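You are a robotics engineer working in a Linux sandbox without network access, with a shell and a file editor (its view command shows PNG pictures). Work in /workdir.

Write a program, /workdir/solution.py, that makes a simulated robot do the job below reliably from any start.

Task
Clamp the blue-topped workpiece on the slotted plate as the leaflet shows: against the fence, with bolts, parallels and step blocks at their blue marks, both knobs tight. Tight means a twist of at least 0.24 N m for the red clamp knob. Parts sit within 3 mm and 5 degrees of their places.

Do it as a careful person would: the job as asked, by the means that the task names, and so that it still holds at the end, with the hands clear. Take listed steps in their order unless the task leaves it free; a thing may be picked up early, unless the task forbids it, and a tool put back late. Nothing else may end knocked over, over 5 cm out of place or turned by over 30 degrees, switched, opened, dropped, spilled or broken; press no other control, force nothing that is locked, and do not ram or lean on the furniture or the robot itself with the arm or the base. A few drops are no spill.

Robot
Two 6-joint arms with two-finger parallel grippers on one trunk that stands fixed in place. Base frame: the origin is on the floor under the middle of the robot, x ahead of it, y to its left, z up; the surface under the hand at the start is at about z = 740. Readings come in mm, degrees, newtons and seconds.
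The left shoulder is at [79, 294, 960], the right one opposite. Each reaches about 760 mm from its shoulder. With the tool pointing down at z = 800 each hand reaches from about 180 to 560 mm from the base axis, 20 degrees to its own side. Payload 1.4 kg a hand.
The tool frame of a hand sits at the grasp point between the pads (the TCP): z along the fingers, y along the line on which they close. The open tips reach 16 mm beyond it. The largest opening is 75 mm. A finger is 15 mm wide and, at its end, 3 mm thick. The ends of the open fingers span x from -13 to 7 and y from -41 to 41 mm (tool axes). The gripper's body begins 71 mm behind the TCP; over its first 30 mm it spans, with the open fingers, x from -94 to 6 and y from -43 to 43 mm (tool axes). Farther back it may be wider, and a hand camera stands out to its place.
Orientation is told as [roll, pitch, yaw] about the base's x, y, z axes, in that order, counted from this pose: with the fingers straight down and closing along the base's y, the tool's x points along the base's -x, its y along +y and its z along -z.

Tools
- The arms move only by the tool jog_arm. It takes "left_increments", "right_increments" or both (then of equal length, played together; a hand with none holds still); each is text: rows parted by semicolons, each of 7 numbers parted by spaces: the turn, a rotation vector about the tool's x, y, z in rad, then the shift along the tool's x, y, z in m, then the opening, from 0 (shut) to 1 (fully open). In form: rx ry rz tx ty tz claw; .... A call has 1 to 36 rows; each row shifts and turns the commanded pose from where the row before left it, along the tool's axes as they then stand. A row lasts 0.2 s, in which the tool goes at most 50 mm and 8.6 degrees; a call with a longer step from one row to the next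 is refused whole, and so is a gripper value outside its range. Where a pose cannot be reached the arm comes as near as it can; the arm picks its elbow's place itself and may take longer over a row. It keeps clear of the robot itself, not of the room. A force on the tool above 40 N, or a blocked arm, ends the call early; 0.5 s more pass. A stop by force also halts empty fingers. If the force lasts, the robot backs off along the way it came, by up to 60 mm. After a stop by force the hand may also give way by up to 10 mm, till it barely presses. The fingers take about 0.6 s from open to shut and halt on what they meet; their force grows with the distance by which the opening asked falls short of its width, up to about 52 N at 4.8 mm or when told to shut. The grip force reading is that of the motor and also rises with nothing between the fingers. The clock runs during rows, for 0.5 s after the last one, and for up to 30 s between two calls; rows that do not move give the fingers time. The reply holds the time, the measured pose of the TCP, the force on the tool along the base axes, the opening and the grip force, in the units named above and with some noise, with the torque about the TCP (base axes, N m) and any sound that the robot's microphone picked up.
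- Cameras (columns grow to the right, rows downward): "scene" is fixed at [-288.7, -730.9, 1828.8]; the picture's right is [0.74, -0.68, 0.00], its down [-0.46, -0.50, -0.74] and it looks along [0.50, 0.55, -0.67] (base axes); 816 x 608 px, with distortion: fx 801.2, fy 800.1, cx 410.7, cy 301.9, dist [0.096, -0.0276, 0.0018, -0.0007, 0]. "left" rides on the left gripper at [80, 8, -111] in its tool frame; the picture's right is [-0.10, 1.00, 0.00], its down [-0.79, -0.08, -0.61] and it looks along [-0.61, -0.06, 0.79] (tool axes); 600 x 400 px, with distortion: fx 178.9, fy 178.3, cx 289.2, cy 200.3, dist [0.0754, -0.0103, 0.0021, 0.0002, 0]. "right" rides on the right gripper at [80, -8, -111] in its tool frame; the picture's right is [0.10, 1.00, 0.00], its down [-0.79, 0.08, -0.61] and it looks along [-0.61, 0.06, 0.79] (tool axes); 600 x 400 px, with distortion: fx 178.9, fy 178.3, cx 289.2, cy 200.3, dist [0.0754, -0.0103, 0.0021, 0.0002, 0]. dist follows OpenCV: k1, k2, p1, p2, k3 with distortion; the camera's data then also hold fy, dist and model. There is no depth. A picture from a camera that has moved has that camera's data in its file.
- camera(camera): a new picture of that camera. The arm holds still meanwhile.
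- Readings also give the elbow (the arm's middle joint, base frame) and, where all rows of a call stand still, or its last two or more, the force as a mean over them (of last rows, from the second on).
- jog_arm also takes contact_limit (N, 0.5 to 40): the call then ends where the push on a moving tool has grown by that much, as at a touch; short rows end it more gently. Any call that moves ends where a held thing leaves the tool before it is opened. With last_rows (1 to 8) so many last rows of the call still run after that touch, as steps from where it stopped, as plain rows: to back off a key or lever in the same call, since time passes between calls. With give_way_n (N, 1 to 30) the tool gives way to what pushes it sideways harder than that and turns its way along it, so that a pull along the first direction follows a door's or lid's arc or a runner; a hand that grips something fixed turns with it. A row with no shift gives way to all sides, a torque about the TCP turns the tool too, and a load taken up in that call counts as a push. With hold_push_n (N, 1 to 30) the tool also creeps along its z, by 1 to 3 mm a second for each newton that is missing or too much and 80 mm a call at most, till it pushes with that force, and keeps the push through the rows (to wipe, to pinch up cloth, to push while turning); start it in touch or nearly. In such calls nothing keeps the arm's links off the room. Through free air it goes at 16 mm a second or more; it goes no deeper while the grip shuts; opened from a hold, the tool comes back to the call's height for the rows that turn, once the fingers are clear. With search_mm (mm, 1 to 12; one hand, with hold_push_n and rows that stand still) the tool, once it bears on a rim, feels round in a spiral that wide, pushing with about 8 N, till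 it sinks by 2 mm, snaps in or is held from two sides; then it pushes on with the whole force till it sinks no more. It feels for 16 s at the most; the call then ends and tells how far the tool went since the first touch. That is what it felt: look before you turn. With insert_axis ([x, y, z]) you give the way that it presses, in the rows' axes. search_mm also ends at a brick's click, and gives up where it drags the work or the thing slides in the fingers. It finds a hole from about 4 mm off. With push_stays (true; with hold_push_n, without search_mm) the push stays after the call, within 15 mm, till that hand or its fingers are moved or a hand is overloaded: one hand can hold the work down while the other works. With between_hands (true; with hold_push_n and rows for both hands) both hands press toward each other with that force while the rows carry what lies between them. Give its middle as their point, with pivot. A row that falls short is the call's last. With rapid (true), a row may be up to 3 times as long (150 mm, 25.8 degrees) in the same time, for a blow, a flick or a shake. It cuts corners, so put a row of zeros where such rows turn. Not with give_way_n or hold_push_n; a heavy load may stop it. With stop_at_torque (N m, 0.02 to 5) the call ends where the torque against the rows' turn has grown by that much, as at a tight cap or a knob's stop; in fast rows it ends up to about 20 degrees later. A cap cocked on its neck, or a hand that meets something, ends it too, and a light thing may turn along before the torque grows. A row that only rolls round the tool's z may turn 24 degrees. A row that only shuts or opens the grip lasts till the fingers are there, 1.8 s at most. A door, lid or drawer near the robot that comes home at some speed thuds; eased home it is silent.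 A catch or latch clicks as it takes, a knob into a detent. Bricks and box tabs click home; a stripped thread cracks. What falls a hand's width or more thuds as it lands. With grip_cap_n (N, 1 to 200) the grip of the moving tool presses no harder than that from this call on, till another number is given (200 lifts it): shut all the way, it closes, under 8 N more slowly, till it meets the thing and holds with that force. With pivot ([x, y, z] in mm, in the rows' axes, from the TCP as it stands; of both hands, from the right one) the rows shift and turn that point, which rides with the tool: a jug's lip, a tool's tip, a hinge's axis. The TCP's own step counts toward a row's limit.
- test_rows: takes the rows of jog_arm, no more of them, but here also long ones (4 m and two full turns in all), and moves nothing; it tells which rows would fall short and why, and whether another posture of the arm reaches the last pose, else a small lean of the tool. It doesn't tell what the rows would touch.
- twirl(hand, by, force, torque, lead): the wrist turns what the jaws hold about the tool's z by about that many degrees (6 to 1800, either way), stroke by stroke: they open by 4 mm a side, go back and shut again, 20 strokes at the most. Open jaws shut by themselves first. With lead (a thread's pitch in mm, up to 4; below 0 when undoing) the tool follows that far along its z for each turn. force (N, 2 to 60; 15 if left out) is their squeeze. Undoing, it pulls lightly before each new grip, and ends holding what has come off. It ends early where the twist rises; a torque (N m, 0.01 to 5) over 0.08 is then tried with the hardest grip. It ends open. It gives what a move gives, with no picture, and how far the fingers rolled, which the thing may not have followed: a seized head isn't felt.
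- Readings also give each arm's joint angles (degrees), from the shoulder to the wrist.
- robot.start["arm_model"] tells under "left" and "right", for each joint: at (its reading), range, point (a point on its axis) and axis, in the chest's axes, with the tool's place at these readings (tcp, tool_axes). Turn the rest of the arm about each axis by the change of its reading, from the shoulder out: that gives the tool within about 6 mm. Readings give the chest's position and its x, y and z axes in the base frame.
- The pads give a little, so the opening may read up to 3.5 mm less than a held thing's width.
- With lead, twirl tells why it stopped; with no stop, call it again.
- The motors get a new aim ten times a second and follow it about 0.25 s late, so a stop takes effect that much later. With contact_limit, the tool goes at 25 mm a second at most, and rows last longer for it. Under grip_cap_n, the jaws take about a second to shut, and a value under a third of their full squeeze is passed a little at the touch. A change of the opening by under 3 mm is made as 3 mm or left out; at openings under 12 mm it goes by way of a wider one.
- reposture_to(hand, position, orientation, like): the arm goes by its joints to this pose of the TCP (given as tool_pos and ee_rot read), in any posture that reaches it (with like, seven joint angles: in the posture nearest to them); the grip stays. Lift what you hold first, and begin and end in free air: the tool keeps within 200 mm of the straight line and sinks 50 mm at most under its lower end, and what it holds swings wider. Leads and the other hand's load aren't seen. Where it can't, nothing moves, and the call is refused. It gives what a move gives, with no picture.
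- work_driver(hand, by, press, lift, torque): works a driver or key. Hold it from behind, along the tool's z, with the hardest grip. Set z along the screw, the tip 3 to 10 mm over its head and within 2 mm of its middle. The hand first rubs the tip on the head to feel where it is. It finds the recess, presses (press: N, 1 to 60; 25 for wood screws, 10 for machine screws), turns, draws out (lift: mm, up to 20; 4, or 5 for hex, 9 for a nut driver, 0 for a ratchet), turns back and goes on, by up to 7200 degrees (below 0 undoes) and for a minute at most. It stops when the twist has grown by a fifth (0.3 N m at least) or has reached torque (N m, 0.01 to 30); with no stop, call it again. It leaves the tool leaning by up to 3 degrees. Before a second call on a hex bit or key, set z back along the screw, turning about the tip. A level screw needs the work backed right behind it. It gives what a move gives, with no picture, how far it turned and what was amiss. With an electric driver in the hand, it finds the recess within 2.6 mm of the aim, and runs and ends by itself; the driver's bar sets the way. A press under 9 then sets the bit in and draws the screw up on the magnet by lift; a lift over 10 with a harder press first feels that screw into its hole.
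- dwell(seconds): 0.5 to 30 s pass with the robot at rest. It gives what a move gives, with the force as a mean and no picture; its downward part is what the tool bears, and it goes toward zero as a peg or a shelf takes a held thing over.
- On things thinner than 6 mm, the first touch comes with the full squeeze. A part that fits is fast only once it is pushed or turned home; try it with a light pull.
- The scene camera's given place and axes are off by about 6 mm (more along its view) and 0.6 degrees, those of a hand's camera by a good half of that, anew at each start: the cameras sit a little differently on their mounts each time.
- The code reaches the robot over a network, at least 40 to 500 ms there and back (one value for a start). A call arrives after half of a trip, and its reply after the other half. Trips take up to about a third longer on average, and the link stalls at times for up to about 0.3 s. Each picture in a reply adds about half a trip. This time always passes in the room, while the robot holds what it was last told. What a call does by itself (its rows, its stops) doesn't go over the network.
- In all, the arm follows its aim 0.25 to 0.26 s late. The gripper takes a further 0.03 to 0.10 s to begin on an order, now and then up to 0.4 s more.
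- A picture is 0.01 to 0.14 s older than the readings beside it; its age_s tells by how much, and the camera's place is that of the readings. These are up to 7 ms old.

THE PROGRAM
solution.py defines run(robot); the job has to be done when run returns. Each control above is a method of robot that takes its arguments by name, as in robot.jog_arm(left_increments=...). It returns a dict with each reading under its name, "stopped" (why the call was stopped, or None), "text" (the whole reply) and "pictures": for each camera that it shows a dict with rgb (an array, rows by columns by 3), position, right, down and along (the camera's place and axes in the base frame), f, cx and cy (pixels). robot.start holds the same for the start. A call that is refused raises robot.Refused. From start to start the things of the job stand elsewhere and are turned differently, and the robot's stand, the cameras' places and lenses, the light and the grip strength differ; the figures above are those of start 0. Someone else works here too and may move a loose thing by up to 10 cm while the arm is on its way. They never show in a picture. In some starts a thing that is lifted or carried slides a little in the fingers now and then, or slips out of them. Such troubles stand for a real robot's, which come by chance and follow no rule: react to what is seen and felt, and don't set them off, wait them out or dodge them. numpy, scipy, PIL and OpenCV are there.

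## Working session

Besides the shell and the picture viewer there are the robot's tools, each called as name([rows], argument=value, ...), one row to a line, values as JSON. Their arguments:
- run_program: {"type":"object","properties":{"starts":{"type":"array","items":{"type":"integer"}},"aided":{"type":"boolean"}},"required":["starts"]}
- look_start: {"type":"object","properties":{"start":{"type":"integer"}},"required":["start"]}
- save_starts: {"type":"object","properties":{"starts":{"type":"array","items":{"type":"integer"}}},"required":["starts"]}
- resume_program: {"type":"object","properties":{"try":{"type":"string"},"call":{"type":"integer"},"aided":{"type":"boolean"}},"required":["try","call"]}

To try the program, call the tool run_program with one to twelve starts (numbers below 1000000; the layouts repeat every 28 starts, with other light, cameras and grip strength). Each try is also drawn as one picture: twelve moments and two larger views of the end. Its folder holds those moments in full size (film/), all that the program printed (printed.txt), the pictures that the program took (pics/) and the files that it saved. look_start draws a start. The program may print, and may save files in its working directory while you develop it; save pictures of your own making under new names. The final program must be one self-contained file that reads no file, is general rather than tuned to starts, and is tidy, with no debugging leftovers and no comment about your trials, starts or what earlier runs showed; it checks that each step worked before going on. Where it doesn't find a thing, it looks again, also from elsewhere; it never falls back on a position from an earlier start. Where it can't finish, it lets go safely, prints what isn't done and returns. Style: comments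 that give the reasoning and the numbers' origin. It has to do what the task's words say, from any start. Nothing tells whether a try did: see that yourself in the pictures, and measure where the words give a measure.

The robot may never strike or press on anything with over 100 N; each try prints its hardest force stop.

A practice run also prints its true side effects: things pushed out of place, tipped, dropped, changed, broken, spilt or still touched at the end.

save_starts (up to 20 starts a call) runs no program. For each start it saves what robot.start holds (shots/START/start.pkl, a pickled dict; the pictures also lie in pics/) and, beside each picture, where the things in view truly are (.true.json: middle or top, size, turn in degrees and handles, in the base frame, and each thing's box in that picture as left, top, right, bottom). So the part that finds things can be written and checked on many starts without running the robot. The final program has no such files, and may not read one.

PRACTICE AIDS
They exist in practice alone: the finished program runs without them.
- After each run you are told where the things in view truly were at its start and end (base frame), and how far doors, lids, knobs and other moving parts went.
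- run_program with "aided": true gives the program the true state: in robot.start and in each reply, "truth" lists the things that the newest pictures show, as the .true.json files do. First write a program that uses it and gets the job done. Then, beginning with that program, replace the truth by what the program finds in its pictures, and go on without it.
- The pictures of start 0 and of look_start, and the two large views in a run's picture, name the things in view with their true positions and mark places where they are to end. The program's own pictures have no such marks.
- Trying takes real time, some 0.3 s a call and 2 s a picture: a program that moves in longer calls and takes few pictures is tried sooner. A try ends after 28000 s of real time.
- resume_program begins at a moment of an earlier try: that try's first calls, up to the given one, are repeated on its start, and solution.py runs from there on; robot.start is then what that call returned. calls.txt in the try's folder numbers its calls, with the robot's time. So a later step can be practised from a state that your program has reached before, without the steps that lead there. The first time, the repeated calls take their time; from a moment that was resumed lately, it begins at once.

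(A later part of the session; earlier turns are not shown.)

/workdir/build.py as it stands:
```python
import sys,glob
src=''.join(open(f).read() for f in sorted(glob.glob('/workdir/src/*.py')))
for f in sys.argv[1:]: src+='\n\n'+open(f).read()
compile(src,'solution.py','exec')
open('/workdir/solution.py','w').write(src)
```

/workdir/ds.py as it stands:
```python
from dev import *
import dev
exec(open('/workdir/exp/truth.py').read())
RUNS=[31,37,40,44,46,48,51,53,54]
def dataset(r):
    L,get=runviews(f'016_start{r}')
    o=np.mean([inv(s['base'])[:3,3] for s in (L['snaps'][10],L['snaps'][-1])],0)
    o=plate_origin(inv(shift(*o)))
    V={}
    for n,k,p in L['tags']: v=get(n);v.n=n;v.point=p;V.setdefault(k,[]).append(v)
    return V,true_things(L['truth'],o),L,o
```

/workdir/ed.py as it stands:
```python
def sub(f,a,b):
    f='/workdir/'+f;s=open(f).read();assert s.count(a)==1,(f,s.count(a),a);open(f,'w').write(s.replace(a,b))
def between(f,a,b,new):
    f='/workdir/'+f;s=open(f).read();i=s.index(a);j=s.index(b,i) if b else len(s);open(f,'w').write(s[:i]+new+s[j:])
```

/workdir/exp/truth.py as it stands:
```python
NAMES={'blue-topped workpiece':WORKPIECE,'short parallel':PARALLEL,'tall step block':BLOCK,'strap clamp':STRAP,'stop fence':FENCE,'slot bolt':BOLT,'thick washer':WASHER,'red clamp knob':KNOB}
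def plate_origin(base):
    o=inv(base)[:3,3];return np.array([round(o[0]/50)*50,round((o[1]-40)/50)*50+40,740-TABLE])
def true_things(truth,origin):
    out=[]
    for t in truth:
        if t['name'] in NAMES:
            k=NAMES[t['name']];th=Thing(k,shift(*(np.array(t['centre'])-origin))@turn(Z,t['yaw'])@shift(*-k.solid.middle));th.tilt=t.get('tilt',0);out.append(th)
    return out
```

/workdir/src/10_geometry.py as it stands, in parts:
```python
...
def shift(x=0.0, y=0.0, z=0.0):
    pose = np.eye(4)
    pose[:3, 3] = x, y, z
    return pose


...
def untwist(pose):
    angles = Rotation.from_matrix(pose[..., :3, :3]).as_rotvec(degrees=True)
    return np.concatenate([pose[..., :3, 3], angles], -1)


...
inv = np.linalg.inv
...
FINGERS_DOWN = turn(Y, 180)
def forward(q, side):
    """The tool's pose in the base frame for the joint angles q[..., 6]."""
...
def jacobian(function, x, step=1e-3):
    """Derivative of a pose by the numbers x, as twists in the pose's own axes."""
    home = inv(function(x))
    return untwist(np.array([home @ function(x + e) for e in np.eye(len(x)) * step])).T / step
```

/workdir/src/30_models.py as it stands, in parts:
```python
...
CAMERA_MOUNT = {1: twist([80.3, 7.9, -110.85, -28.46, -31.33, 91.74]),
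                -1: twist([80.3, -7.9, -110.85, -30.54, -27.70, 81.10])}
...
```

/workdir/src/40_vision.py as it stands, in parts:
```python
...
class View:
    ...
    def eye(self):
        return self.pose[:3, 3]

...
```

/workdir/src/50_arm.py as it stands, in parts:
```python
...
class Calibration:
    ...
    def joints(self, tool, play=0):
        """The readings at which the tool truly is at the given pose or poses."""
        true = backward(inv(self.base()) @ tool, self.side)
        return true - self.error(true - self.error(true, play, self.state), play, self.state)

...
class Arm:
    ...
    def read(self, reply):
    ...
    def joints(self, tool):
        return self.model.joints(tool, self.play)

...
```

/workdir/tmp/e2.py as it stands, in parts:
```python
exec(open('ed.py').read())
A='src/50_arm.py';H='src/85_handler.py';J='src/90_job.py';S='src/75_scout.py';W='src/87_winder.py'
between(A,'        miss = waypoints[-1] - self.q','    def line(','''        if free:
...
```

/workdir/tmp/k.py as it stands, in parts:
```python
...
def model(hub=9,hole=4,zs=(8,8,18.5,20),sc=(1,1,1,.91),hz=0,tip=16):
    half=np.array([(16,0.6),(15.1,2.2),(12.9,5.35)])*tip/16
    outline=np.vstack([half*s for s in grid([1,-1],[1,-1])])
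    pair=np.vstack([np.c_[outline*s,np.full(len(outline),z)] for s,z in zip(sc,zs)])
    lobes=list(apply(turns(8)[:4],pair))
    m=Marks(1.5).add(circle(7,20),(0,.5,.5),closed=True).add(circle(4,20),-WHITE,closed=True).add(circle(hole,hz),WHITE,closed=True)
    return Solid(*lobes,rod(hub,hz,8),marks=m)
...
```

run_program(starts=[3,25,20,24,6,16], aided=true)

```text
start 3: the program ran to its end; ended at 9 s after 5 calls; force stops 0; side effects: none; picture: runs/031_start3/film.png
truly, at the start (base frame, mm): stop fence middle [531.0, -80.0, 759.0], turned 153.0 degrees; blue-topped workpiece middle [262.0, 272.0, 750.0], turned -30.0 degrees; slot bolt middle [517.0, -248.0, 787.0], turned -86.0 degrees; short parallel middle [275.0, 88.0, 748.0], turned -17.0 degrees; tall step block middle [497.0, 155.0, 762.0], turned 91.0 degrees; strap clamp middle [429.0, 250.0, 745.0], turned -95.0 degrees; thick washer middle [367.0, -257.0, 759.0], turned -86.0 degrees; slot bolt middle [521.0, -316.0, 787.0], turned -86.0 degrees; short parallel middle [353.0, 219.0, 748.0], turned -7.0 degrees; tall step block middle [645.0, 259.0, 762.0], turned -64.0 degrees; strap clamp middle [578.0, 231.0, 745.0], turned -60.0 degrees; thick washer middle [371.0, -325.0, 759.0], turned -86.0 degrees; red clamp knob middle [292.0, -193.0, 750.0], turned -67.0 degrees; red clamp knob middle [223.0, -346.0, 750.0], turned -57.0 degrees; clamping kit board middle [409.0, -289.0, 752.0], turned -86.0 degrees; bearing cap middle [330.0, -405.0, 746.0], turned 0.0 degrees
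truly, at the end (base frame, mm): stop fence middle [531.0, -80.0, 759.0], turned 153.0 degrees; blue-topped workpiece middle [262.0, 272.0, 750.0], turned -30.0 degrees; slot bolt middle [517.0, -248.0, 787.0], turned -86.0 degrees; short parallel middle [275.0, 88.0, 748.0], turned -17.0 degrees; tall step block middle [497.0, 155.0, 762.0], turned 91.0 degrees; strap clamp middle [429.0, 250.0, 745.0], turned -95.0 degrees; thick washer middle [367.0, -257.0, 759.0], turned -86.0 degrees; slot bolt middle [521.0, -316.0, 787.0], turned -86.0 degrees; short parallel middle [353.0, 219.0, 748.0], turned -7.0 degrees; tall step block middle [645.0, 259.0, 762.0], turned -64.0 degrees; strap clamp middle [578.0, 231.0, 745.0], turned -60.0 degrees; thick washer middle [371.0, -325.0, 759.0], turned -86.0 degrees; red clamp knob middle [292.0, -193.0, 750.0], turned -67.0 degrees; red clamp knob middle [223.0, -346.0, 750.0], turned -57.0 degrees; short gib strip middle [273.0, -536.0, 751.0], turned 0.0 degrees; bearing cap middle [330.0, -405.0, 746.0], turned 0.0 degrees
me + "_grip_width"]
                   ~~~~~^^^^^^^^^^^^^^^^^^^^^^^^^^^
KeyError: 'left_grip_width'

start 25: the program ran to its end; ended at 6 s after 5 calls; force stops 0; side effects: none; picture: runs/031_start25/film.png
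truly, at the start (base frame, mm): stop fence middle [649.0, -379.0, 761.0], turned 136.0 degrees; blue-topped workpiece middle [386.0, 238.0, 750.0], turned 173.0 degrees; slot bolt middle [685.0, -319.0, 787.0], turned -88.0 degrees; short parallel middle [354.0, 42.0, 748.0], turned 159.0 degrees; tall step block middle [643.0, -61.0, 762.0], turned -21.0 degrees; strap clamp middle [522.0, 152.0, 745.0], turned -18.0 degrees; thick washer middle [535.0, -326.0, 759.0], turned -88.0 degrees; slot bolt middle [688.0, -387.0, 787.0], turned -88.0 degrees; short parallel middle [476.0, 239.0, 748.0], turned 176.0 degrees; tall step block middle [651.0, 169.0, 762.0], turned -34.0 degrees; strap clamp middle [582.0, 232.0, 745.0], turned -83.0 degrees; thick washer middle [538.0, -394.0, 759.0], turned -88.0 degrees; red clamp knob middle [382.0, -233.0, 750.0], turned -144.0 degrees; red clamp knob middle [391.0, -292.0, 750.0], turned 7.0 degrees; bearing cap middle [430.0, -455.0, 746.0], turned 0.0 degrees; bearing cap middle [525.0, -455.0, 746.0], turned 0.0 degrees
truly, at the end (base frame, mm): stop fence middle [649.0, -379.0, 761.0], turned 136.0 degrees; blue-topped workpiece middle [386.0, 238.0, 750.0], turned 173.0 degrees; slot bolt middle [685.0, -319.0, 787.0], turned -88.0 degrees; short parallel middle [354.0, 42.0, 748.0], turned 159.0 degrees; tall step block middle [643.0, -61.0, 762.0], turned -21.0 degrees; strap clamp middle [522.0, 152.0, 745.0], turned -18.0 degrees; thick washer middle [535.0, -326.0, 759.0], turned -88.0 degrees; slot bolt middle [688.0, -387.0, 787.0], turned -88.0 degrees; short parallel middle [476.0, 239.0, 748.0], turned 176.0 degrees; tall step block middle [651.0, 169.0, 762.0], turned -34.0 degrees; strap clamp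 middle [582.0, 232.0, 745.0], turned -83.0 degrees; thick washer middle [538.0, -394.0, 759.0], turned -88.0 degrees; red clamp knob middle [382.0, -233.0, 750.0], turned -144.0 degrees; red clamp knob middle [391.0, -292.0, 750.0], turned 7.0 degrees; short gib strip middle [373.0, -586.0, 751.0], turned 0.0 degrees; bearing cap middle [430.0, -455.0, 746.0], turned 0.0 degrees
me + "_grip_width"]
                   ~~~~~^^^^^^^^^^^^^^^^^^^^^^^^^^^
KeyError: 'left_grip_width'

start 20: the program ran to its end; ended at 7 s after 5 calls; force stops 0; side effects: none; picture: runs/031_start20/film.png
truly, at the start (base frame, mm): stop fence middle [406.0, -446.0, 759.0], turned -12.0 degrees; blue-topped workpiece middle [204.0, 15.0, 750.0], turned 166.0 degrees; slot bolt middle [477.0, -322.0, 787.0], turned -89.0 degrees; short parallel middle [285.0, 124.0, 748.0], turned 140.0 degrees; tall step block middle [473.0, -20.0, 762.0], turned -17.0 degrees; strap clamp middle [390.0, 182.0, 745.0], turned -92.0 degrees; thick washer middle [327.0, -326.0, 759.0], turned -89.0 degrees; slot bolt middle [479.0, -390.0, 787.0], turned -89.0 degrees; short parallel middle [406.0, 124.0, 748.0], turned 93.0 degrees; tall step block middle [557.0, 180.0, 762.0], turned -92.0 degrees; strap clamp middle [500.0, 87.0, 745.0], turned -79.0 degrees; thick washer middle [329.0, -394.0, 759.0], turned -89.0 degrees; red clamp knob middle [251.0, -380.0, 758.0], turned 138.0 degrees; red clamp knob middle [277.0, -479.0, 752.0], turned -94.0 degrees; clamping kit board middle [368.0, -359.0, 752.0], turned -89.0 degrees; knurled bowl nut middle [235.0, 565.0, 755.0], turned 0.0 degrees
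truly, at the end (base frame, mm): stop fence middle [406.0, -446.0, 759.0], turned -12.0 degrees; blue-topped workpiece middle [204.0, 15.0, 750.0], turned 166.0 degrees; slot bolt middle [477.0, -322.0, 787.0], turned -89.0 degrees; short parallel middle [285.0, 124.0, 748.0], turned 140.0 degrees; tall step block middle [473.0, -20.0, 762.0], turned -17.0 degrees; strap clamp middle [390.0, 182.0, 745.0], turned -92.0 degrees; thick washer middle [327.0, -326.0, 759.0], turned -89.0 degrees; slot bolt middle [479.0, -390.0, 787.0], turned -89.0 degrees; short parallel middle [406.0, 124.0, 748.0], turned 93.0 degrees; tall step block middle [557.0, 180.0, 762.0], turned -92.0 degrees; strap clamp middle [500.0, 87.0, 745.0], turned -79.0 degrees; thick washer middle [329.0, -394.0, 759.0], turned -89.0 degrees; red clamp knob middle [251.0, -380.0, 758.0], turned 138.0 degrees; red clamp knob middle [277.0, -479.0, 752.0], turned -94.0 degrees; bearing cap middle [253.0, -495.0, 746.0], turned -11.0 degrees; bearing cap middle [375.0, -505.0, 746.0], turned 0.0 degrees
me + "_grip_width"]
                   ~~~~~^^^^^^^^^^^^^^^^^^^^^^^^^^^
KeyError: 'left_grip_width'

start 24: the program ran to its end; ended at 6 s after 5 calls; force stops 0; side effects: none; picture: runs/031_start24/film.png
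truly, at the start (base frame, mm): stop fence middle [422.0, -184.0, 759.0], turned 85.0 degrees; blue-topped workpiece middle [266.0, 270.0, 750.0], turned -119.0 degrees; slot bolt middle [477.0, -254.0, 787.0], turned -88.0 degrees; short parallel middle [315.0, 187.0, 748.0], turned -133.0 degrees; tall step block middle [494.0, 196.0, 762.0], turned -96.0 degrees; strap clamp middle [385.0, 322.0, 745.0], turned 57.0 degrees; thick washer middle [328.0, -261.0, 759.0], turned -88.0 degrees; slot bolt middle [480.0, -322.0, 787.0], turned -88.0 degrees; short parallel middle [468.0, 308.0, 748.0], turned -86.0 degrees; tall step block middle [646.0, 264.0, 762.0], turned 6.0 degrees; strap clamp middle [513.0, 259.0, 745.0], turned -163.0 degrees; thick washer middle [330.0, -328.0, 759.0], turned -88.0 degrees; red clamp knob middle [275.0, -185.0, 750.0], turned -51.0 degrees; red clamp knob middle [233.0, -349.0, 758.0], turned 156.0 degrees; clamping kit board middle [369.0, -293.0, 752.0], turned -88.0 degrees; bearing cap middle [330.0, -405.0, 746.0], turned 0.0 degrees
truly, at the end (base frame, mm): stop fence middle [422.0, -184.0, 759.0], turned 85.0 degrees; blue-topped workpiece middle [266.0, 270.0, 750.0], turned -119.0 degrees; slot bolt middle [477.0, -254.0, 787.0], turned -88.0 degrees; short parallel middle [315.0, 187.0, 748.0], turned -133.0 degrees; tall step block middle [494.0, 196.0, 762.0], turned -96.0 degrees; strap clamp middle [385.0, 322.0, 745.0], turned 57.0 degrees; thick washer middle [328.0, -261.0, 759.0], turned -88.0 degrees; slot bolt middle [480.0, -322.0, 787.0], turned -88.0 degrees; short parallel middle [468.0, 308.0, 748.0], turned -86.0 degrees; tall step block middle [646.0, 264.0, 762.0], turned 6.0 degrees; strap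 clamp middle [513.0, 259.0, 745.0], turned -163.0 degrees; thick washer middle [330.0, -328.0, 759.0], turned -88.0 degrees; red clamp knob middle [275.0, -185.0, 750.0], turned -51.0 degrees; red clamp knob middle [233.0, -349.0, 758.0], turned 156.0 degrees; short gib strip middle [273.0, -536.0, 751.0], turned 0.0 degrees; long gib strip middle [323.0, -548.0, 751.0], turned 0.0 degrees
me + "_grip_width"]
                   ~~~~~^^^^^^^^^^^^^^^^^^^^^^^^^^^
KeyError: 'left_grip_width'

start 6: the program ran to its end; ended at 8 s after 5 calls; force stops 0; side effects: none; picture: runs/031_start6/film.png
truly, at the start (base frame, mm): stop fence middle [509.0, -311.0, 767.0], turned -96.0 degrees; blue-topped workpiece middle [369.0, 172.0, 750.0], turned 22.0 degrees; slot bolt middle [618.0, -311.0, 787.0], turned -91.0 degrees; short parallel middle [450.0, 150.0, 748.0], turned -137.0 degrees; tall step block middle [641.0, 75.0, 762.0], turned 173.0 degrees; strap clamp middle [546.0, 270.0, 745.0], turned 89.0 degrees; thick washer middle [468.0, -308.0, 759.0], turned -91.0 degrees; slot bolt middle [617.0, -379.0, 787.0], turned -91.0 degrees; short parallel middle [584.0, 190.0, 748.0], turned -93.0 degrees; tall step block middle [733.0, 207.0, 762.0], turned 105.0 degrees; strap clamp middle [671.0, 172.0, 745.0], turned -113.0 degrees; thick washer middle [467.0, -376.0, 759.0], turned -91.0 degrees; red clamp knob middle [389.0, -242.0, 750.0], turned -172.0 degrees; red clamp knob middle [332.0, -334.0, 750.0], turned 177.0 degrees; float bowl middle [260.0, 615.0, 766.0], turned 0.0 degrees; red sealing washer middle [330.0, 615.0, 758.0], turned 0.0 degrees
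truly, at the end (base frame, mm): stop fence middle [509.0, -311.0, 767.0], turned -96.0 degrees; blue-topped workpiece middle [369.0, 172.0, 750.0], turned 22.0 degrees; slot bolt middle [618.0, -311.0, 787.0], turned -91.0 degrees; short parallel middle [450.0, 150.0, 748.0], turned -137.0 degrees; tall step block middle [641.0, 75.0, 762.0], turned 173.0 degrees; strap clamp middle [546.0, 270.0, 745.0], turned 89.0 degrees; thick washer middle [468.0, -308.0, 759.0], turned -91.0 degrees; slot bolt middle [617.0, -379.0, 787.0], turned -91.0 degrees; short parallel middle [584.0, 190.0, 748.0], turned -93.0 degrees; tall step block middle [733.0, 207.0, 762.0], turned 105.0 degrees; strap clamp middle [671.0, 172.0, 745.0], turned -113.0 degrees; thick washer middle [467.0, -376.0, 759.0], turned -91.0 degrees; red clamp knob middle [389.0, -242.0, 750.0], turned -172.0 degrees; red clamp knob middle [332.0, -334.0, 750.0], turned 177.0 degrees; short gib strip middle [373.0, -586.0, 751.0], turned 0.0 degrees; bearing cap middle [430.0, -455.0, 746.0], turned 0.0 degrees
me + "_grip_width"]
                   ~~~~~^^^^^^^^^^^^^^^^^^^^^^^^^^^
KeyError: 'left_grip_width'

start 16: the program ran to its end; ended at 10 s after 5 calls; force stops 0; side effects: none; picture: runs/031_start16/film.png
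truly, at the start (base frame, mm): stop fence middle [524.0, -359.0, 759.0], turned 150.0 degrees; blue-topped workpiece middle [347.0, 264.0, 750.0], turned -87.0 degrees; slot bolt middle [604.0, -225.0, 787.0], turned -95.0 degrees; short parallel middle [388.0, 133.0, 748.0], turned -66.0 degrees; tall step block middle [617.0, 113.0, 762.0], turned 107.0 degrees; strap clamp middle [542.0, 223.0, 745.0], turned -90.0 degrees; thick washer middle [455.0, -211.0, 759.0], turned -95.0 degrees; slot bolt middle [599.0, -292.0, 787.0], turned -95.0 degrees; short parallel middle [454.0, 231.0, 748.0], turned -92.0 degrees; tall step block middle [711.0, 261.0, 762.0], turned 53.0 degrees; strap clamp middle [603.0, 226.0, 745.0], turned -88.0 degrees; thick washer middle [449.0, -279.0, 759.0], turned -95.0 degrees; red clamp knob middle [409.0, -225.0, 758.0], turned 113.0 degrees; red clamp knob middle [349.0, -413.0, 752.0], turned -19.0 degrees; float bowl middle [260.0, 665.0, 766.0], turned 0.0 degrees; red sealing washer middle [330.0, 665.0, 758.0], turned 0.0 degrees
truly, at the end (base frame, mm): stop fence middle [524.0, -359.0, 759.0], turned 150.0 degrees; blue-topped workpiece middle [347.0, 264.0, 750.0], turned -87.0 degrees; slot bolt middle [604.0, -225.0, 787.0], turned -95.0 degrees; short parallel middle [388.0, 133.0, 748.0], turned -66.0 degrees; tall step block middle [617.0, 113.0, 762.0], turned 107.0 degrees; strap clamp middle [542.0, 223.0, 745.0], turned -90.0 degrees; thick washer middle [455.0, -211.0, 759.0], turned -95.0 degrees; slot bolt middle [599.0, -292.0, 787.0], turned -95.0 degrees; short parallel middle [454.0, 231.0, 748.0], turned -92.0 degrees; tall step block middle [711.0, 261.0, 762.0], turned 53.0 degrees; strap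 clamp middle [603.0, 226.0, 745.0], turned -88.0 degrees; thick washer middle [449.0, -279.0, 759.0], turned -95.0 degrees; red clamp knob middle [409.0, -225.0, 758.0], turned 113.0 degrees; red clamp knob middle [349.0, -413.0, 752.0], turned -19.0 degrees; bearing cap middle [378.0, -439.0, 746.0], turned -33.0 degrees; short gib strip middle [373.0, -536.0, 751.0], turned 0.0 degrees
me + "_grip_width"]
                   ~~~~~^^^^^^^^^^^^^^^^^^^^^^^^^^^
KeyError: 'left_grip_width'
```

```bash
cd /workdir && cat runs/031_start3/printed.txt | tail -30; cat runs/031_start3/calls.txt | cut -c1-400; cat exp/log.py | head -120; grep -rn "reposture" runs/028_start24/calls.txt runs/029_start24/calls.txt runs/030_start24/calls.txt | head -3 | cut -c1-400
```

```text
me + "_grip_width"]
                   ~~~~~^^^^^^^^^^^^^^^^^^^^^^^^^^^
KeyError: 'left_grip_width'

1 3.1 s jog_arm
2 6.2 s jog_arm
3 7.1 s reposture_to
4 8.7 s jog_arm
5 8.8 s camera
import pickle, builtins, time as _time, traceback, functools
_f=open('dbg.txt','w')
np.set_printoptions(precision=2,suppress=True,linewidth=220)
def dbg(*a): builtins.print(*a,file=_f,flush=True)
SNAPS=[];_n=[0];TRUTH={};CALLS=[0];NOW=[0.]
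class Spy:
    """counts calls, keeps truth"""
    def __init__(s,r): s._r=r;s.start=r.start;s.Refused=r.Refused;s._note(r.start)
    def _note(s,rep):
        NOW[0]=rep.get('time_s',NOW[0])
        if rep.get('truth'): TRUTH['last']=rep['truth']
        for t in rep.get('truth') or []: TRUTH[t['name'],tuple(t['centre'])]=t
    def __getattr__(s,n):
        if n.startswith('_'): raise AttributeError(n)
        f=getattr(s._r,n)
        def g(**kw):
            CALLS[0]+=1;rep=f(**kw);s._note(rep);return rep
        return g
_pic=Arm.picture
def _picture(self):
    _n[0]+=1;return _pic(self)
Arm.picture=_picture
_snap=Rig.snap
def _snapw(self,arm,**kw):
    v=_snap(self,arm,**kw);v.n=_n[0]
    SNAPS.append(dict(n=_n[0],call=CALLS[0],name=arm.name,pose=v.pose,tool=arm.tool,opening=arm.opening,base=arm.model.base(),q=arm.q,play=arm.play,locked=v.locked,hold=arm.hold,brown=arm.brown.copy(),load=arm.load and arm.load.kind.name,things=[(t.kind.name,t.pose) for t in self.bench.things],fixtures={n:self.bench.fixtures.get(s) for n,s in(('board',BOARD),('leaflet',LEAFLET))},truth=TRUTH.get('last')))
    dbg('    snap',_n[0],arm.name[0],'t=%.0f'%NOW[0],'plate n=%d s=%.2f'%(v.plate.count,v.plate.support),untwist(v.plate.pose).round(1) if v.locked else 'UNLOCKED')
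    return v
Rig.snap=_snapw
def dump(**kw): pickle.dump(dict(snaps=SNAPS,truth=[v for k,v in TRUTH.items() if k!='last'],**kw),open('log.pkl','wb'))
_send=Arm.send
def _sendw(self,commands,**kw):
    try: _send(self,commands,**kw)
    except Mishap as e: dbg('  !! MISHAP',e,self.q);raise
    extra=[l for l in self.reply['text'].split('\n') if not l.startswith(('left_','right_','time_s','chest','left joints allow','right joints allow')) and l.strip()]
    if extra or abs(self.q-commands[-1]).max()>4: dbg('  !! send',self.name,(self.q-commands[-1]),self.q,extra,self.reply[self.name+'_force'],'t=%.0f'%NOW[0])
Arm.send=_sendw
def P6(p): return 'None' if p is None else '(%.1f %.1f %.1f yaw %.1f tilt %.1f)'%(*p[:3,3],np.degrees(np.arctan2(p[1,0],p[0,0])),np.degrees(np.arccos(np.clip(p[2,2],-1,1))))
def vs_truth(rig,thing,pose=None):
    pose=thing.pose if pose is None else pose
    if pose is None or 'last' not in TRUTH: return ''
    T=[t for t in true_things(TRUTH['last'],plate_origin(rig.arms[0].model.base())) if t.kind is thing.kind]
    if not T: return 'truth?'
    m=thing.kind.middle(pose);t=min(T,key=lambda t:norm(t.middle-m))
    return 'err %s yaw %.0f%s'%((m-t.middle).round(1),thing.kind.gap(t.pose,pose)[5],' T%d'%t.tilt if t.tilt else '')
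_sightings=Scout.sightings
def _sightingsw(self,views,kind,*a,**k):
    S=_sightings(self,views,kind,*a,**k);dbg('   sightings',kind.name,[v.n for v in views][-3:],' | '.join('%.2f+%.2f %s'%(s.contrast,s.fit.support,s.middle.round()) for s in S[:4]));return S
Scout.sightings=_sightingsw
_inspect=Scout.inspect
def _inspectw(self,t,*a):
    _inspect(self,t,*a);dbg('  inspect',t.kind.name,P6(t.pose),vs_truth(self.rig,t),'cpu %.0f'%_time.process_time())
Scout.inspect=_inspectw
LOGQ=[]
def _wrap(cls,name,after,before=None):
    f=getattr(cls,name)
    def g(self,*a,**k):
        if before: before(self,*a,**k)
        r=f(self,*a,**k);after(self,r,*a,**k);return r
    setattr(cls,name,g)
_wrap(Arm,'send',lambda s,r,*a,**k:LOGQ.append((NOW[0],s.side,*s.command,*s.q,*s.reply[s.name+'_force'],*s.reply[s.name+'_wrist_torque'],s.opening,s.reply[s.name+'_gripper_force'],*s.bias,*s.lead)))
SYNC=[]
_wrap(Arm,'synchronise',lambda s,r:SYNC.append((NOW[0],s.side,*s.command,*s._q0,*s.q)),lambda s:setattr(s,'_q0',s.q))
_c0=[0]
def _b(s,*a,**k): _c0[0]=CALLS[0]
_wrap(Arm,'settle',lambda s,r,goal,slack,point,*a,**k:dbg('     settle',CALLS[0]-_c0[0],s.miss(goal,point),a),_b)
_wrap(Arm,'grip',lambda s,r,o:dbg('     grip %.1f -> %.1f'%(o,s.opening)))
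def _tb(s,t,*a,**k): s._p=t.pose
_wrap(Handler,'track',lambda s,r,t,*a:dbg('   track',t.kind.name,P6(t.pose),'moved',t.kind.gap(s._p,t.pose).round(1),vs_truth(s.rig,t)),_tb)
_S=Sighting.__init__
def _Sw(self,views,*a,**k):
    _S(self,views,*a,**k)
    if len(views)==1 and sys._getframe(1).f_code.co_name=='track': dbg('     sight c=%.2f s=%.2f n=%d'%(self.contrast,self.fit.support,self.fit.count))
import sys
Sighting.__init__=_Sw
_wrap(Handler,'fit_load',lambda s,f,arm,v,*sp:(lambda g:dbg('     load s=%.2f n=%d'%(f.support,f.count),untwist(inv(arm.tool)@f.pose@inv(arm.hold)).round(1),'d2=%.0f'%(g@f.information@g)))(untwist(inv(arm.tool@arm.hold)@f.pose)))
_wrap(Handler,'see_load',lambda s,r,arm,**k:dbg('   see_load','SLID' if r else '',P6(arm.tool@arm.hold),vs_truth(s.rig,arm.load,arm.tool@arm.hold)))
_wrap(Handler,'feel_load',lambda s,r,arm,pose,*a,**k:dbg('  feel_load',P6(arm.tool@arm.hold),vs_truth(s.rig,arm.load,arm.tool@arm.hold)))
_wrap(Handler,'approach',lambda s,r,arm,pose,*a,**k:dbg('  approach ->%.1f'%s.height(arm,pose),P6(arm.tool@arm.hold),'F',arm.reply[arm.name+'_force']))
def _pk(s,t,m):
    tl=m.start@inv(m.hold);dbg(' pick',t.kind.name,m.arm.name,'cost %.1f w %.0f'%(m.cost,m.width),'tilt %.0f'%np.degrees(np.arccos(-tl[2,2])),'q',m.arm.joints(tl).round(),'hold',untwist(m.hold).round(),'to',P6(m.end))
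_wrap(Handler,'straddle',lambda *a:None,_pk)
_wrap(Handler,'push',lambda s,r,arm,*a,**k:dbg('  push short',r.round(1),P6(arm.tool@arm.hold)))
_wrap(Scout,'review',lambda s,r,T,*a,**k:[dbg('  review',t.kind.name,P6(t.pose),vs_truth(s.rig,t)) for t in T])
_wrap(Job,'do',lambda s,r,kind,end,*a:dbg('DONE',kind.name,end,P6(s.placed[kind,end].pose),'call',CALLS[0],'t=%.0f cpu %.0f'%(NOW[0],_time.process_time())),lambda s,kind,end,*a:dbg('STEP',kind.name,end))
_wrap(Handler,'touch_down',lambda s,r,arm,pose,*a:dbg('  touch_down off %.1f'%r,P6(arm.tool@arm.hold),'aim',P6(pose)))
_wrap(Winder,'swing',lambda s,r,a,b,free=False,corrected=False:free or dbg('   wind %d'%b,'miss',s.arm.miss(s.tool(b),Handler.PAD_MIDDLE).round(1),'F',s.arm.reply[s.arm.name+'_force'],'T',s.arm.reply[s.arm.name+'_wrist_torque'],'w',s.arm.opening))
def print(*a):
    dbg('PRINT',*a,'t=%.0f'%NOW[0])
    if not a[0].startswith('Mishap'): builtins.print(*a)
CHECK={};RESUME=None
FIX=dict(plate=PLATE,board=BOARD,leaflet=LEAFLET,beam=BEAM,tall=TALL_ZONE,lz=LEAFLET_ZONE);FIXN={v:k for k,v in FIX.items()}
def save_state(job,name):
    b=job.bench
    CHECK[name]=dict(call=CALLS[0],n=_n[0],arms=[dict({k:v for k,v in vars(a).items() if k in('q','play','command','lead','bias','claw','brown','width')},state=a.model.state,cov=a.model.covariance) for a in job.rig.arms],
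      things=[t.pose for t in b.things],placed={(k.name,e):b.things.index(t) for (k,e),t in job.placed.items()},litter=np.packbits(b.litter),fixtures={FIXN[s]:p for s,p in b.fixtures.items() if s in FIXN},zones={FIXN[s]:p for s,p in b.zones.items() if s in FIXN})
    CHECK[name]=pickle.loads(pickle.dumps(CHECK[name]));pickle.dump(CHECK,open('check.pkl','wb'))
def load_state(job,S):
    b=job.bench;K={k.name:k for k in Bench.PARTS}
    for a,s in zip(job.rig.arms,S['arms']):
        a.model.state=s.pop('state');a.model.covariance=s.pop('cov');vars(a).update(s)
    for t,p in zip(b.things,S['things']): t.pose=p
    job.placed.update({(K[k],e):b.things[i] for (k,e),i in S['placed'].items()})
    b.litter=np.unpackbits(S['litter'])[:b.litter.size].reshape(b.litter.shape)>0
    b.fixtures={FIX[k]:p for k,p in S['fixtures'].items()};b.zones={FIX[k]:p for k,p in S['zones'].items()};b.begun=True;CALLS[0]=S['call']
_do=Job.do
def _dow(self,kind,end,*a):
    if (kind,end) in self.placed: self.placed[kind,end].goal=a[0];return
    save_state(self,'%s%d'%(kind.name,end));_do(self,kind,end,*a);save_state(self,'last')
Job.do=_dow
def run(robot):
    job=Job(Spy(robot))
    if RESUME: load_state(job,pickle.loads(RESUME));job.scout.survey=lambda:None
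    try: job.run()
    except Exception: dbg(traceback.format_exc());builtins.print(traceback.format_exc()[-100:])
    finally: dump(q=np.array(LOGQ),sync=np.array(SYNC))
runs/029_start24/calls.txt:2:2 2.6 s reposture_to
runs/030_start24/calls.txt:7:7 13.7 s reposture_to
runs/030_start24/calls.txt:112:112 232.5 s reposture_togrep: runs/028_start24/calls.txt: No such file or directory
```

```bash
cd /workdir && tail -20 runs/031_start3/dbg.txt; grep -n "reposture" -r exp/*.py | head; cat runs/030_start24/printed.txt | head -30 | cut -c1-300
```

```text
  File "solution.py", line 1676, in survey
    self.rig.calibrate(arm)
    ~~~~~~~~~~~~~~~~~~^^^^^
  File "solution.py", line 1560, in calibrate
    self.see_fingers(arm)
    ~~~~~~~~~~~~~~~~^^^^^
  File "solution.py", line 1546, in see_fingers
    view = View(arm.picture(), model.mount())
                ~~~~~~~~~~~^^
  File "solution.py", line 2634, in _picture
    _n[0]+=1;return _pic(self)
                    ~~~~^^^^^^
  File "solution.py", line 1341, in picture
    self.read(self.robot.camera(camera=self.name))
    ~~~~~~~~~^^^^^^^^^^^^^^^^^^^^^^^^^^^^^^^^^^^^^
  File "solution.py", line 1152, in read
    self.opening = reply[self.name + "_grip_width"]
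                   ~~~~~^^^^^^^^^^^^^^^^^^^^^^^^^^^
KeyError: 'left_grip_width'

exp/servo1.py:24:        r=robot.reposture_to(hand=name,position=list(T[:3,3]),orientation=list(Rotation.from_matrix((T@inv(FINGERS_DOWN))[:3,:3]).as_euler('xyz',degrees=True)))
[52. 38. 55. 78. 97. 65.]
first [-0.06  0.01 -0.33 -0.09 -0.1  -0.05] [ 1.07 -1.05  1.52] t 12.9
 synced [-0.01  0.09 -0.38 -0.02  0.02 -0.07] [ 0.99 -0.99  1.14] t 21.8
strokes in bits [ 0.1  -0.02 -0.13 -0.03 -0.07  0.07] [-0.41 -1.09  0.79] t 231.7
 synced [-0.03 -0.2   0.32 -0.34  0.05  0.08] [ 0.49 -0.09  0.11] t 240.5
whole strokes [ 0.18 -0.07 -0.04 -0.38  0.14  0.25] [ 0.29 -2.11  0.78] t 396.1
 synced [ 0.05 -0.1   0.03 -0.1   0.06  0.08] [ 0.05 -0.44  0.62] t 404.9
null [ 0.01 -0.17  0.13 -0.11 -0.04 -0.14] [-0.17 -0.01  0.74] t 460.5
 synced [ 0.01  0.01 -0.45  0.22 -0.04  0.02] [ 0.19 -0.63  1.99] t 469.3
trims [ 0.1   0.63 -1.43  0.69 -0.13  0.05] [ 0.34 -2.41  1.78] t 537.2
 synced [ 0.06 -0.26  0.05 -0.05 -0.   -0.03] [-0.38 -0.25  1.76] t 545.9
radial [-0.01 -0.29 -0.06 -0.09 -0.01 -0.08] [ 0.38 -0.34  2.5 ] t 583.9
 synced [-0.05 -0.11 -0.13 -0.02 -0.04 -0.19] [ 0.48 -0.11  1.39] t 592.7
grips [-0.01 -0.09 -0.05 -0.13  0.01 -0.03] [ 0.52 -0.45  0.92] t 624.8
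```

```bash
cd /workdir && grep -n -A6 "def picture" tmp/src_027/50_arm.py; cat src/70_rig.py
```

```text
300:    def picture(self):
301-        picture = self.robot.camera(camera=self.name)["pictures"][self.name]
302-        self.note(self.refine(self.q, camera_pose(picture) @ inv(CAMERA_MOUNT[self.side]), 2))
303-        return picture
304-
305-
306-def camera_pose(picture):


# ---------------------------------------------------------------- looking and getting about

PARKED = np.array([-35.0, 0.0, 100.0, 75.0, 90.0, -30.0])  # out to the arm's own side
CRUISE = TABLE + 46  # above any part that someone may have put in the way


def hand_poses(headings, tilts):
    """Tool orientations with level closing axis: turned about z, then the fingers tipped forward."""
    pairs = grid(headings, tilts)
    return turn(Z, pairs[:, 0]) @ FINGERS_DOWN @ turn(Y, -pairs[:, 1]), pairs


def comfort(q, slack=0):
    """A cost that grows near the joints' limits; infinite where the arm has no room to trim,
    is nearly straight, or brings the hand's camera close to its own foot or upper arm."""
    room = np.minimum(joint_room(q), np.nan_to_num(q[..., 2], nan=0) - 25)
    q = np.nan_to_num(q) * [0, 1, 1, 1, 1, 1]
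    camera = (forward(q, 1) @ CAMERA_MOUNT[1])[..., :3, 3] - SHOULDER - [SHOULDER_OFFSET, 0, 0]
    upper_arm = turn(Y, q[..., 1])[..., :3, 2]
    nearest = upper_arm * (camera * upper_arm).sum(-1, keepdims=True).clip(-60, UPPER_ARM)
    return np.where((room > 3 - slack) & (norm(camera - nearest, axis=-1) > 95 - 3 * slack),
                    8 / np.maximum(room, 3), np.inf)


def stretch(q):
    """From 0 to 1, how nearly straight the arm is; then it jerks by 3 mm instead of 1."""
    return ramp(np.nan_to_num(q[..., 2]), 55, 35)


def joint_path(waypoints):
    """Points about two degrees apart on the straight joint moves through the waypoints."""
    return np.vstack([np.linspace(a, b, int(abs(b - a).max() / 2) + 2)
                      for a, b in zip(waypoints, waypoints[1:])])


class Rig:
    """The two arms with their cameras, and the bench as far as it is known."""

    def __init__(self, robot):
        self.arms = [Arm(robot, "left"), Arm(robot, "right")]
        self.bench = Bench()

    def other(self, arm):
        return self.arms[arm is self.arms[0]]

    def snap(self, arm, search=False):
        """Take a picture and, where it shows enough of the plate, calibrate the arm by it."""
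        picture, model = arm.picture(), arm.model

        def plate_in_camera(state):
            return inv(model.tool(arm.q, arm.play, state) @ model.mount(state))

        def view():
            blockers = hand_blockers(arm.tool, arm.width + 0.4 if arm.load else arm.opening)
            return View(picture, inv(plate_in_camera(model.state)), blockers, arm.brown)

        others = self.bench.solids()[1:]
        if arm.load:
            others.append((arm.load.kind.solid, arm.tool @ arm.hold))
        first = view()
        if search:
            loose = np.diag([6, 6, 10, 3, 3, 2.0])
            fit = best_fit([first], PLATE_MARKS, plate_guesses(first), loose)
            fit = Fit([first], PLATE_MARKS, fit.pose, loose)
        else:
            fit = Fit([first], PLATE_MARKS, np.eye(4), 1.5 * model.doubt(plate_in_camera), others)
        locked = fit.count > 150 and fit.support > 0.5
        if locked:
            model.absorb(plate_in_camera, inv(first.pose) @ fit.pose, fit.information)
        result = view()
        result.locked, result.plate = locked, fit
        return result

    def see_fingers(self, arm):
        """Find how the camera sits on its mount, from the fingers' outline."""
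        model = arm.model

        def hand_in_camera(state):
            return inv(model.mount(state))

        view = View(arm.picture(), model.mount())
        basis = 1.5 * model.doubt(hand_in_camera)
        fit = Fit([view], finger_marks(arm.opening), np.eye(4), basis)
        if fit.support > 0.5:
            model.absorb(hand_in_camera, inv(view.pose) @ fit.pose, fit.information)

    def calibrate(self, arm):
        """Find the plate, then learn the arm's errors from views of it all round."""
        self.other(arm).follow([PARKED], 34)
        for x, y in ((330, 130), (300, 40), (380, 200), (260, 130)):
            arm.follow([backward(shift(x, arm.side * y, 965) @ FINGERS_DOWN, arm.side)], 34)
            arm.synchronise()
            for opening in (25, MAX_OPENING):
                arm.grip(opening)
                self.see_fingers(arm)
            if self.snap(arm, search=True).locked:
                break
        else:
            raise Mishap("the slotted plate was not found")
        self.bench.zones[BEAM] = arm.model.base()
        views = []
        for heading, tilt, distance in ((0, 20, 270), (-25, 35, 250), (-60, 20, 230),
                                        (35, 15, 220), (-20, 50, 200)):
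            for view in self.look(arm, (0, 0, 0), distance, heading=heading * arm.side, tilt=tilt):
                views.append(view if view.locked else self.snap(arm, search=True))
        arm.brown[:] = table_brown(views)

    def room(self, arm, relief, tools, headroom):
        """Sideways room of the hand and its load."""
        room = relief.hand_room(tools, arm.opening, headroom)
        if arm.load:
            room = np.minimum(room, relief.room(apply(tools @ arm.hold, arm.load.kind.skin), headroom))
        return room

    def rise(self, arm, q, height):
        """Waypoints from q upward; aslant where the arm cannot go straight up."""
        tool = arm.model.tool(q)
        inward = unit((arm.shoulder - tool[:3, 3]) * [1, 1, 0])
        for slant in (0, 0.4, -0.4, 0.9, -0.9):
            offsets = np.outer(np.linspace(0, height, height // 25 + 2), slant * inward + [0, 0, 1])
            path = arm.joints(np.array([shift(*offset) @ tool for offset in offsets[1:]]))
            if np.isfinite(comfort(path, 2)).all():
                return list(path)
        return []

    def route(self, arm, goal):
        """The lowest way to the joint angles `goal` that has room, or else the roomiest."""
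        relief, options = self.bench.relief(floor=CRUISE), []
        between = np.r_[(arm.q[0] + goal[0]) / 2, 10, 95, 70, 90, (arm.q[5] + goal[5]) / 2]
        for height, detour in [(h, []) for h in (0, 20, 45, 75, 110, 160)] + [(75, [between])]:
            up, down = ([q, *self.rise(arm, q, height)] if height else [q] for q in (arm.q, goal))
            path = joint_path([up[-1], *detour, down[-1]])
            room = self.room(arm, relief, arm.model.tool(path), 7)
            # Each end has been judged by itself, so only the way between them counts.
            away = np.minimum(abs(path - arm.q).max(1), abs(path - goal).max(1)) > 1.5
            faults = (room[away] < 5).sum() + 3 * np.isinf(comfort(path[away], 3)).sum()
            options.append((faults, [*up[1:], *detour, *down[::-1]]))
            if not faults:
                break
        return min(options, key=lambda option: option[0])[1]

    def travel(self, arm, goal):
        """Go to the joint angles `goal`, with the other arm out of the way."""
        if goal is not PARKED and abs(self.other(arm).q - PARKED).max() > 10:
            self.travel(self.other(arm), PARKED)
        arm.follow(self.route(arm, goal), 34)
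        arm.synchronise()

    def viewpoint(self, arm, point, distance, radius=40, heading=None, tilt=0, avoid=()):
        """Joint angles from which the camera sees `point` clear of the fingers, or None.

        The line of sight is about `tilt` from the vertical, and unlike those of the views in
        `avoid`.
        """
        poses, pairs = hand_poses(np.arange(-180, 180, 15), np.arange(-30, 61, 10))
        # Between the picture's upper edge and the fingertips there are 44 degrees of free sight.
        half = min(np.degrees(np.arctan(radius / distance)), 21)
        down = np.tan(np.radians(np.linspace(half - 5, 35 - half, 3)))
        rays = unit(np.array([(-x, y, 1) for x in down for y in (-0.45, 0, 0.45)]))
        mount = arm.model.mount()[:3, 3]
        tools = np.repeat(poses, len(rays), 0)
        pairs, rays = np.repeat(pairs, len(rays), 0), np.tile(rays, (len(poses), 1))
        sight = np.einsum("nij,nj->ni", tools[:, :3, :3], rays)
        tools[:, :3, 3] = point - distance * sight - tools[:, :3, :3] @ mount
        q = arm.joints(tools)
        cost = comfort(q) + arm.distrust(q) + abs(np.nan_to_num(q) - arm.q).max(1) / 120 + abs(rays[:, 1])
        cost += abs(np.degrees(np.arccos(-sight[:, 2].clip(-1, 1))) - tilt) / 15
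        if heading is not None:
            cost += abs((pairs[:, 0] - heading + 180) % 360 - 180) / 20
        for view in avoid:
            cost += 4 * np.exp(-(norm(sight - unit(point - view.eye), axis=1) / 0.5) ** 2)
        best = np.argsort(cost)[:min(300, np.isfinite(cost).sum())]
        best = best[self.room(arm, self.bench.relief(floor=CRUISE), tools[best], 10) >= 12]
        return q[best[0]] if len(best) else None

    def look(self, arm, point, distance, **wishes):
        """A list with one view of the point; it is empty where the arm has no view of it."""
        for extra in (0, 30, 70, 130):
            q = self.viewpoint(arm, np.array(point, float), distance + extra, **wishes)
            if q is not None:
                self.travel(arm, q)
                return [self.snap(arm)]
        return []
```

```bash
cd /workdir && grep -n -A22 "def refine" tmp/src_027/50_arm.py; grep -n -B14 "def refine" tmp/src_027/50_arm.py; sed -n 300,320p tmp/src_027/50_arm.py; grep -n "camera_pose" src/*.py exp/log.py exp/truth.py dev.py ds.py
```

```text
131:    def refine(self, q, pose, stiffness):
132-        weight = np.array([10, 10, 10, 18, 18, 18])
133-        slope = jacobian(lambda x: forward(x, self.side), q) * weight[:, None]
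134-        miss = untwist(inv(forward(q, self.side)) @ pose) * weight
135-        return q + np.linalg.solve(slope.T @ slope + stiffness ** 2 * np.eye(6), slope.T @ miss)
136-
137-    def note(self, q):
138-        if self.q is not None:
139-            self.model.fade(abs(q - self.q).sum())
140-            self.play = (self.play + (q - self.q) / 0.15).clip(-1, 1)
141-        self.q = q
142-
143-    @property
144-    def tool(self):
145-        return self.model.tool(self.q, self.play)
146-
147-    @property
148-    def shoulder(self):
149-        return apply(self.model.base(), SHOULDER[None] * [1, self.side, 1])[0]
150-
151-    def joints(self, tool):
152-        return self.model.joints(tool, self.play)
153-
117-        self.claw = min(self.opening / MAX_OPENING, 1.0)
118-        self.load, self.hold = None, None  # the thing in the fingers and its pose there
119-        self.width = 0.0  # its width; the pads give, so the opening reads less
120-        self.brown = np.zeros(3)  # the table's colour in this hand's camera
121-
122-    def read(self, reply):
123-        self.reply = reply
124-        self.opening = reply[self.name + "_grip_width"]
125-        # The joint angles are rounded to 0.1 degrees; the tool's pose tells them more finely.
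126-        q = np.delete(reply[self.name + "_joint angles"], 2)
127-        pose = shift(*reply[self.name + "_tool_pos"])
128-        pose[:3, :3] = Rotation.from_euler("xyz", reply[self.name + "_ee_rot"], True).as_matrix()
129-        self.note(self.refine(q, pose @ FINGERS_DOWN, 30))
130-
131:    def refine(self, q, pose, stiffness):
    def picture(self):
        picture = self.robot.camera(camera=self.name)["pictures"][self.name]
        self.note(self.refine(self.q, camera_pose(picture) @ inv(CAMERA_MOUNT[self.side]), 2))
        return picture


def camera_pose(picture):
    pose = shift(*picture["position"])
    axes = np.c_[picture["right"], picture["down"], picture["along"]]
    pose[:3, :3] = Rotation.from_matrix(axes).as_matrix()
    return pose
```

```bash
cd /workdir && cat > tmp/e.py <<'EOF'
from ed import *
f='src/50_arm.py'
between(f,'''        weight = np.array([10, 10, 10, 18, 18, 18])
''','''        if self.q is not None:
            self.model.fade''','''        self.note(q, pose @ FINGERS_DOWN, 30)

    def note(self, q, pose, trust):
        """Take new joint angles, drawn towards a pose of the tool; the more, the less `trust`."""
        weight = np.array([10, 10, 10, 18, 18, 18])
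        slope = jacobian(lambda x: forward(x, self.side), q) * weight[:, None]
        miss = untwist(inv(forward(q, self.side)) @ pose) * weight
        q = q + np.linalg.solve(slope.T @ slope + trust ** 2 * np.eye(6), slope.T @ miss)
''')
sub(f,'''        self.read(self.robot.camera(camera=self.name))
        return self.reply["pictures"][self.name]
''','''        """A new picture. It comes without readings, but its camera's place tells the joints."""
        picture = self.robot.camera(camera=self.name)["pictures"][self.name]
        pose = shift(*picture["position"])
        axes = np.c_[picture["right"], picture["down"], picture["along"]]
        pose[:3, :3] = Rotation.from_matrix(axes).as_matrix()
        self.note(self.q, pose @ inv(CAMERA_MOUNT[self.side]), 2)
        return picture
''')
EOF
cat ed.py; python - < tmp/e.py; sed -n 125,150p src/50_arm.py
```

```text
def sub(f,a,b):
    f='/workdir/'+f;s=open(f).read();assert s.count(a)==1,(f,s.count(a),a);open(f,'w').write(s.replace(a,b))
def between(f,a,b,new):
    f='/workdir/'+f;s=open(f).read();i=s.index(a);j=s.index(b,i) if b else len(s);open(f,'w').write(s[:i]+new+s[j:])
        self.failures = []  # the joint angles at which something has gone wrong

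    def read(self, reply):
        self.reply = reply
        self.opening = reply[self.name + "_grip_width"]
        # The joint angles are rounded to 0.1 degrees; the tool's pose tells them more finely.
        q = np.delete(reply[self.name + "_joint angles"], 2)
        pose = shift(*reply[self.name + "_tool_pos"])
        pose[:3, :3] = Rotation.from_euler("xyz", reply[self.name + "_ee_rot"], True).as_matrix()
        self.note(q, pose @ FINGERS_DOWN, 30)

    def note(self, q, pose, trust):
        """Take new joint angles, drawn towards a pose of the tool; the more, the less `trust`."""
        weight = np.array([10, 10, 10, 18, 18, 18])
        slope = jacobian(lambda x: forward(x, self.side), q) * weight[:, None]
        miss = untwist(inv(forward(q, self.side)) @ pose) * weight
        q = q + np.linalg.solve(slope.T @ slope + trust ** 2 * np.eye(6), slope.T @ miss)
        if self.q is not None:
            self.model.fade(abs(q - self.q).sum())
            self.play = (self.play + (q - self.q) / 0.15).clip(-1, 1)
        self.q = q

    def fail(self, message):
        """A mishap that the present posture may be to blame for."""
        self.failures.append(self.q)
        return Mishap(message)
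```

```bash
cd /workdir && python build.py exp/truth.py exp/log.py
```

```text
(no output)
```

run_program(starts=[3,25], aided=true)

```text
start 3: the program ran to its end; ended at 2480 s after 1523 calls; force stops 0; side effects: none; picture: runs/032_start3/film.png
truly, at the start (base frame, mm): stop fence middle [531.0, -80.0, 759.0], turned 153.0 degrees; blue-topped workpiece middle [262.0, 272.0, 750.0], turned -30.0 degrees; slot bolt middle [517.0, -248.0, 787.0], turned -86.0 degrees; short parallel middle [275.0, 88.0, 748.0], turned -17.0 degrees; tall step block middle [497.0, 155.0, 762.0], turned 91.0 degrees; strap clamp middle [429.0, 250.0, 745.0], turned -95.0 degrees; thick washer middle [367.0, -257.0, 759.0], turned -86.0 degrees; slot bolt middle [521.0, -316.0, 787.0], turned -86.0 degrees; short parallel middle [353.0, 219.0, 748.0], turned -7.0 degrees; tall step block middle [645.0, 259.0, 762.0], turned -64.0 degrees; strap clamp middle [578.0, 231.0, 745.0], turned -60.0 degrees; thick washer middle [371.0, -325.0, 759.0], turned -86.0 degrees; red clamp knob middle [292.0, -193.0, 750.0], turned -67.0 degrees; red clamp knob middle [223.0, -346.0, 750.0], turned -57.0 degrees; clamping kit board middle [409.0, -289.0, 752.0], turned -86.0 degrees; bearing cap middle [330.0, -405.0, 746.0], turned 0.0 degrees
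truly, at the end (base frame, mm): stop fence middle [432.0, -10.0, 779.0], turned -90.0 degrees; blue-topped workpiece middle [400.0, -10.0, 796.0], turned -90.0 degrees; slot bolt middle [400.0, 32.0, 796.0], turned -95.0 degrees; short parallel middle [387.0, -30.0, 778.0], turned -90.0 degrees; tall step block middle [400.0, -88.0, 792.0], turned -91.0 degrees; strap clamp middle [400.0, -66.0, 811.0], turned -91.0 degrees; thick washer middle [401.0, -54.0, 818.0], turned 2.0 degrees; slot bolt middle [400.0, -54.0, 796.0], turned -95.0 degrees; short parallel middle [388.0, 9.0, 778.0], turned 90.0 degrees; tall step block middle [400.0, 69.0, 792.0], turned 90.0 degrees; strap clamp middle [400.0, 44.0, 811.0], turned 89.0 degrees; thick washer middle [400.0, 32.0, 818.0], turned 49.0 degrees; red clamp knob middle [400.0, -53.0, 830.0], turned 128.0 degrees; red clamp knob middle [400.0, 31.0, 830.0], turned 49.0 degrees; short gib strip middle [273.0, -536.0, 751.0], turned 0.0 degrees; bearing cap middle [330.0, -405.0, 746.0], turned 0.0 degrees
The workpiece is clamped.

start 25: the program ran to its end; ended at 2702 s after 1920 calls; force stops 0; side effects: none; picture: runs/032_start25/film.png
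truly, at the start (base frame, mm): stop fence middle [649.0, -379.0, 761.0], turned 136.0 degrees; blue-topped workpiece middle [386.0, 238.0, 750.0], turned 173.0 degrees; slot bolt middle [685.0, -319.0, 787.0], turned -88.0 degrees; short parallel middle [354.0, 42.0, 748.0], turned 159.0 degrees; tall step block middle [643.0, -61.0, 762.0], turned -21.0 degrees; strap clamp middle [522.0, 152.0, 745.0], turned -18.0 degrees; thick washer middle [535.0, -326.0, 759.0], turned -88.0 degrees; slot bolt middle [688.0, -387.0, 787.0], turned -88.0 degrees; short parallel middle [476.0, 239.0, 748.0], turned 176.0 degrees; tall step block middle [651.0, 169.0, 762.0], turned -34.0 degrees; strap clamp middle [582.0, 232.0, 745.0], turned -83.0 degrees; thick washer middle [538.0, -394.0, 759.0], turned -88.0 degrees; red clamp knob middle [382.0, -233.0, 750.0], turned -144.0 degrees; red clamp knob middle [391.0, -292.0, 750.0], turned 7.0 degrees; bearing cap middle [430.0, -455.0, 746.0], turned 0.0 degrees; bearing cap middle [525.0, -455.0, 746.0], turned 0.0 degrees
truly, at the end (base frame, mm): stop fence middle [532.0, -60.0, 779.0], turned 90.0 degrees; blue-topped workpiece middle [499.0, -60.0, 796.0], turned -90.0 degrees; slot bolt middle [500.0, -17.0, 796.0], turned -95.0 degrees; short parallel middle [488.0, -80.0, 778.0], turned 90.0 degrees; tall step block middle [501.0, -138.0, 792.0], turned -89.0 degrees; strap clamp middle [500.0, -113.0, 811.0], turned -89.0 degrees; thick washer middle [499.0, -103.0, 818.0], turned 19.0 degrees; slot bolt middle [500.0, -103.0, 796.0], turned -95.0 degrees; short parallel middle [488.0, -41.0, 778.0], turned -90.0 degrees; tall step block middle [500.0, 19.0, 792.0], turned 91.0 degrees; strap clamp middle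 [499.0, -4.0, 811.0], turned 89.0 degrees; thick washer middle [499.0, -17.0, 818.0], turned -58.0 degrees; red clamp knob middle [500.0, -103.0, 830.0], turned -39.0 degrees; red clamp knob middle [500.0, -17.0, 830.0], turned -46.0 degrees; short gib strip middle [373.0, -586.0, 751.0], turned 0.0 degrees; carburetor parts board middle [315.0, 615.0, 752.0], turned 0.0 degrees
The workpiece is clamped.
```

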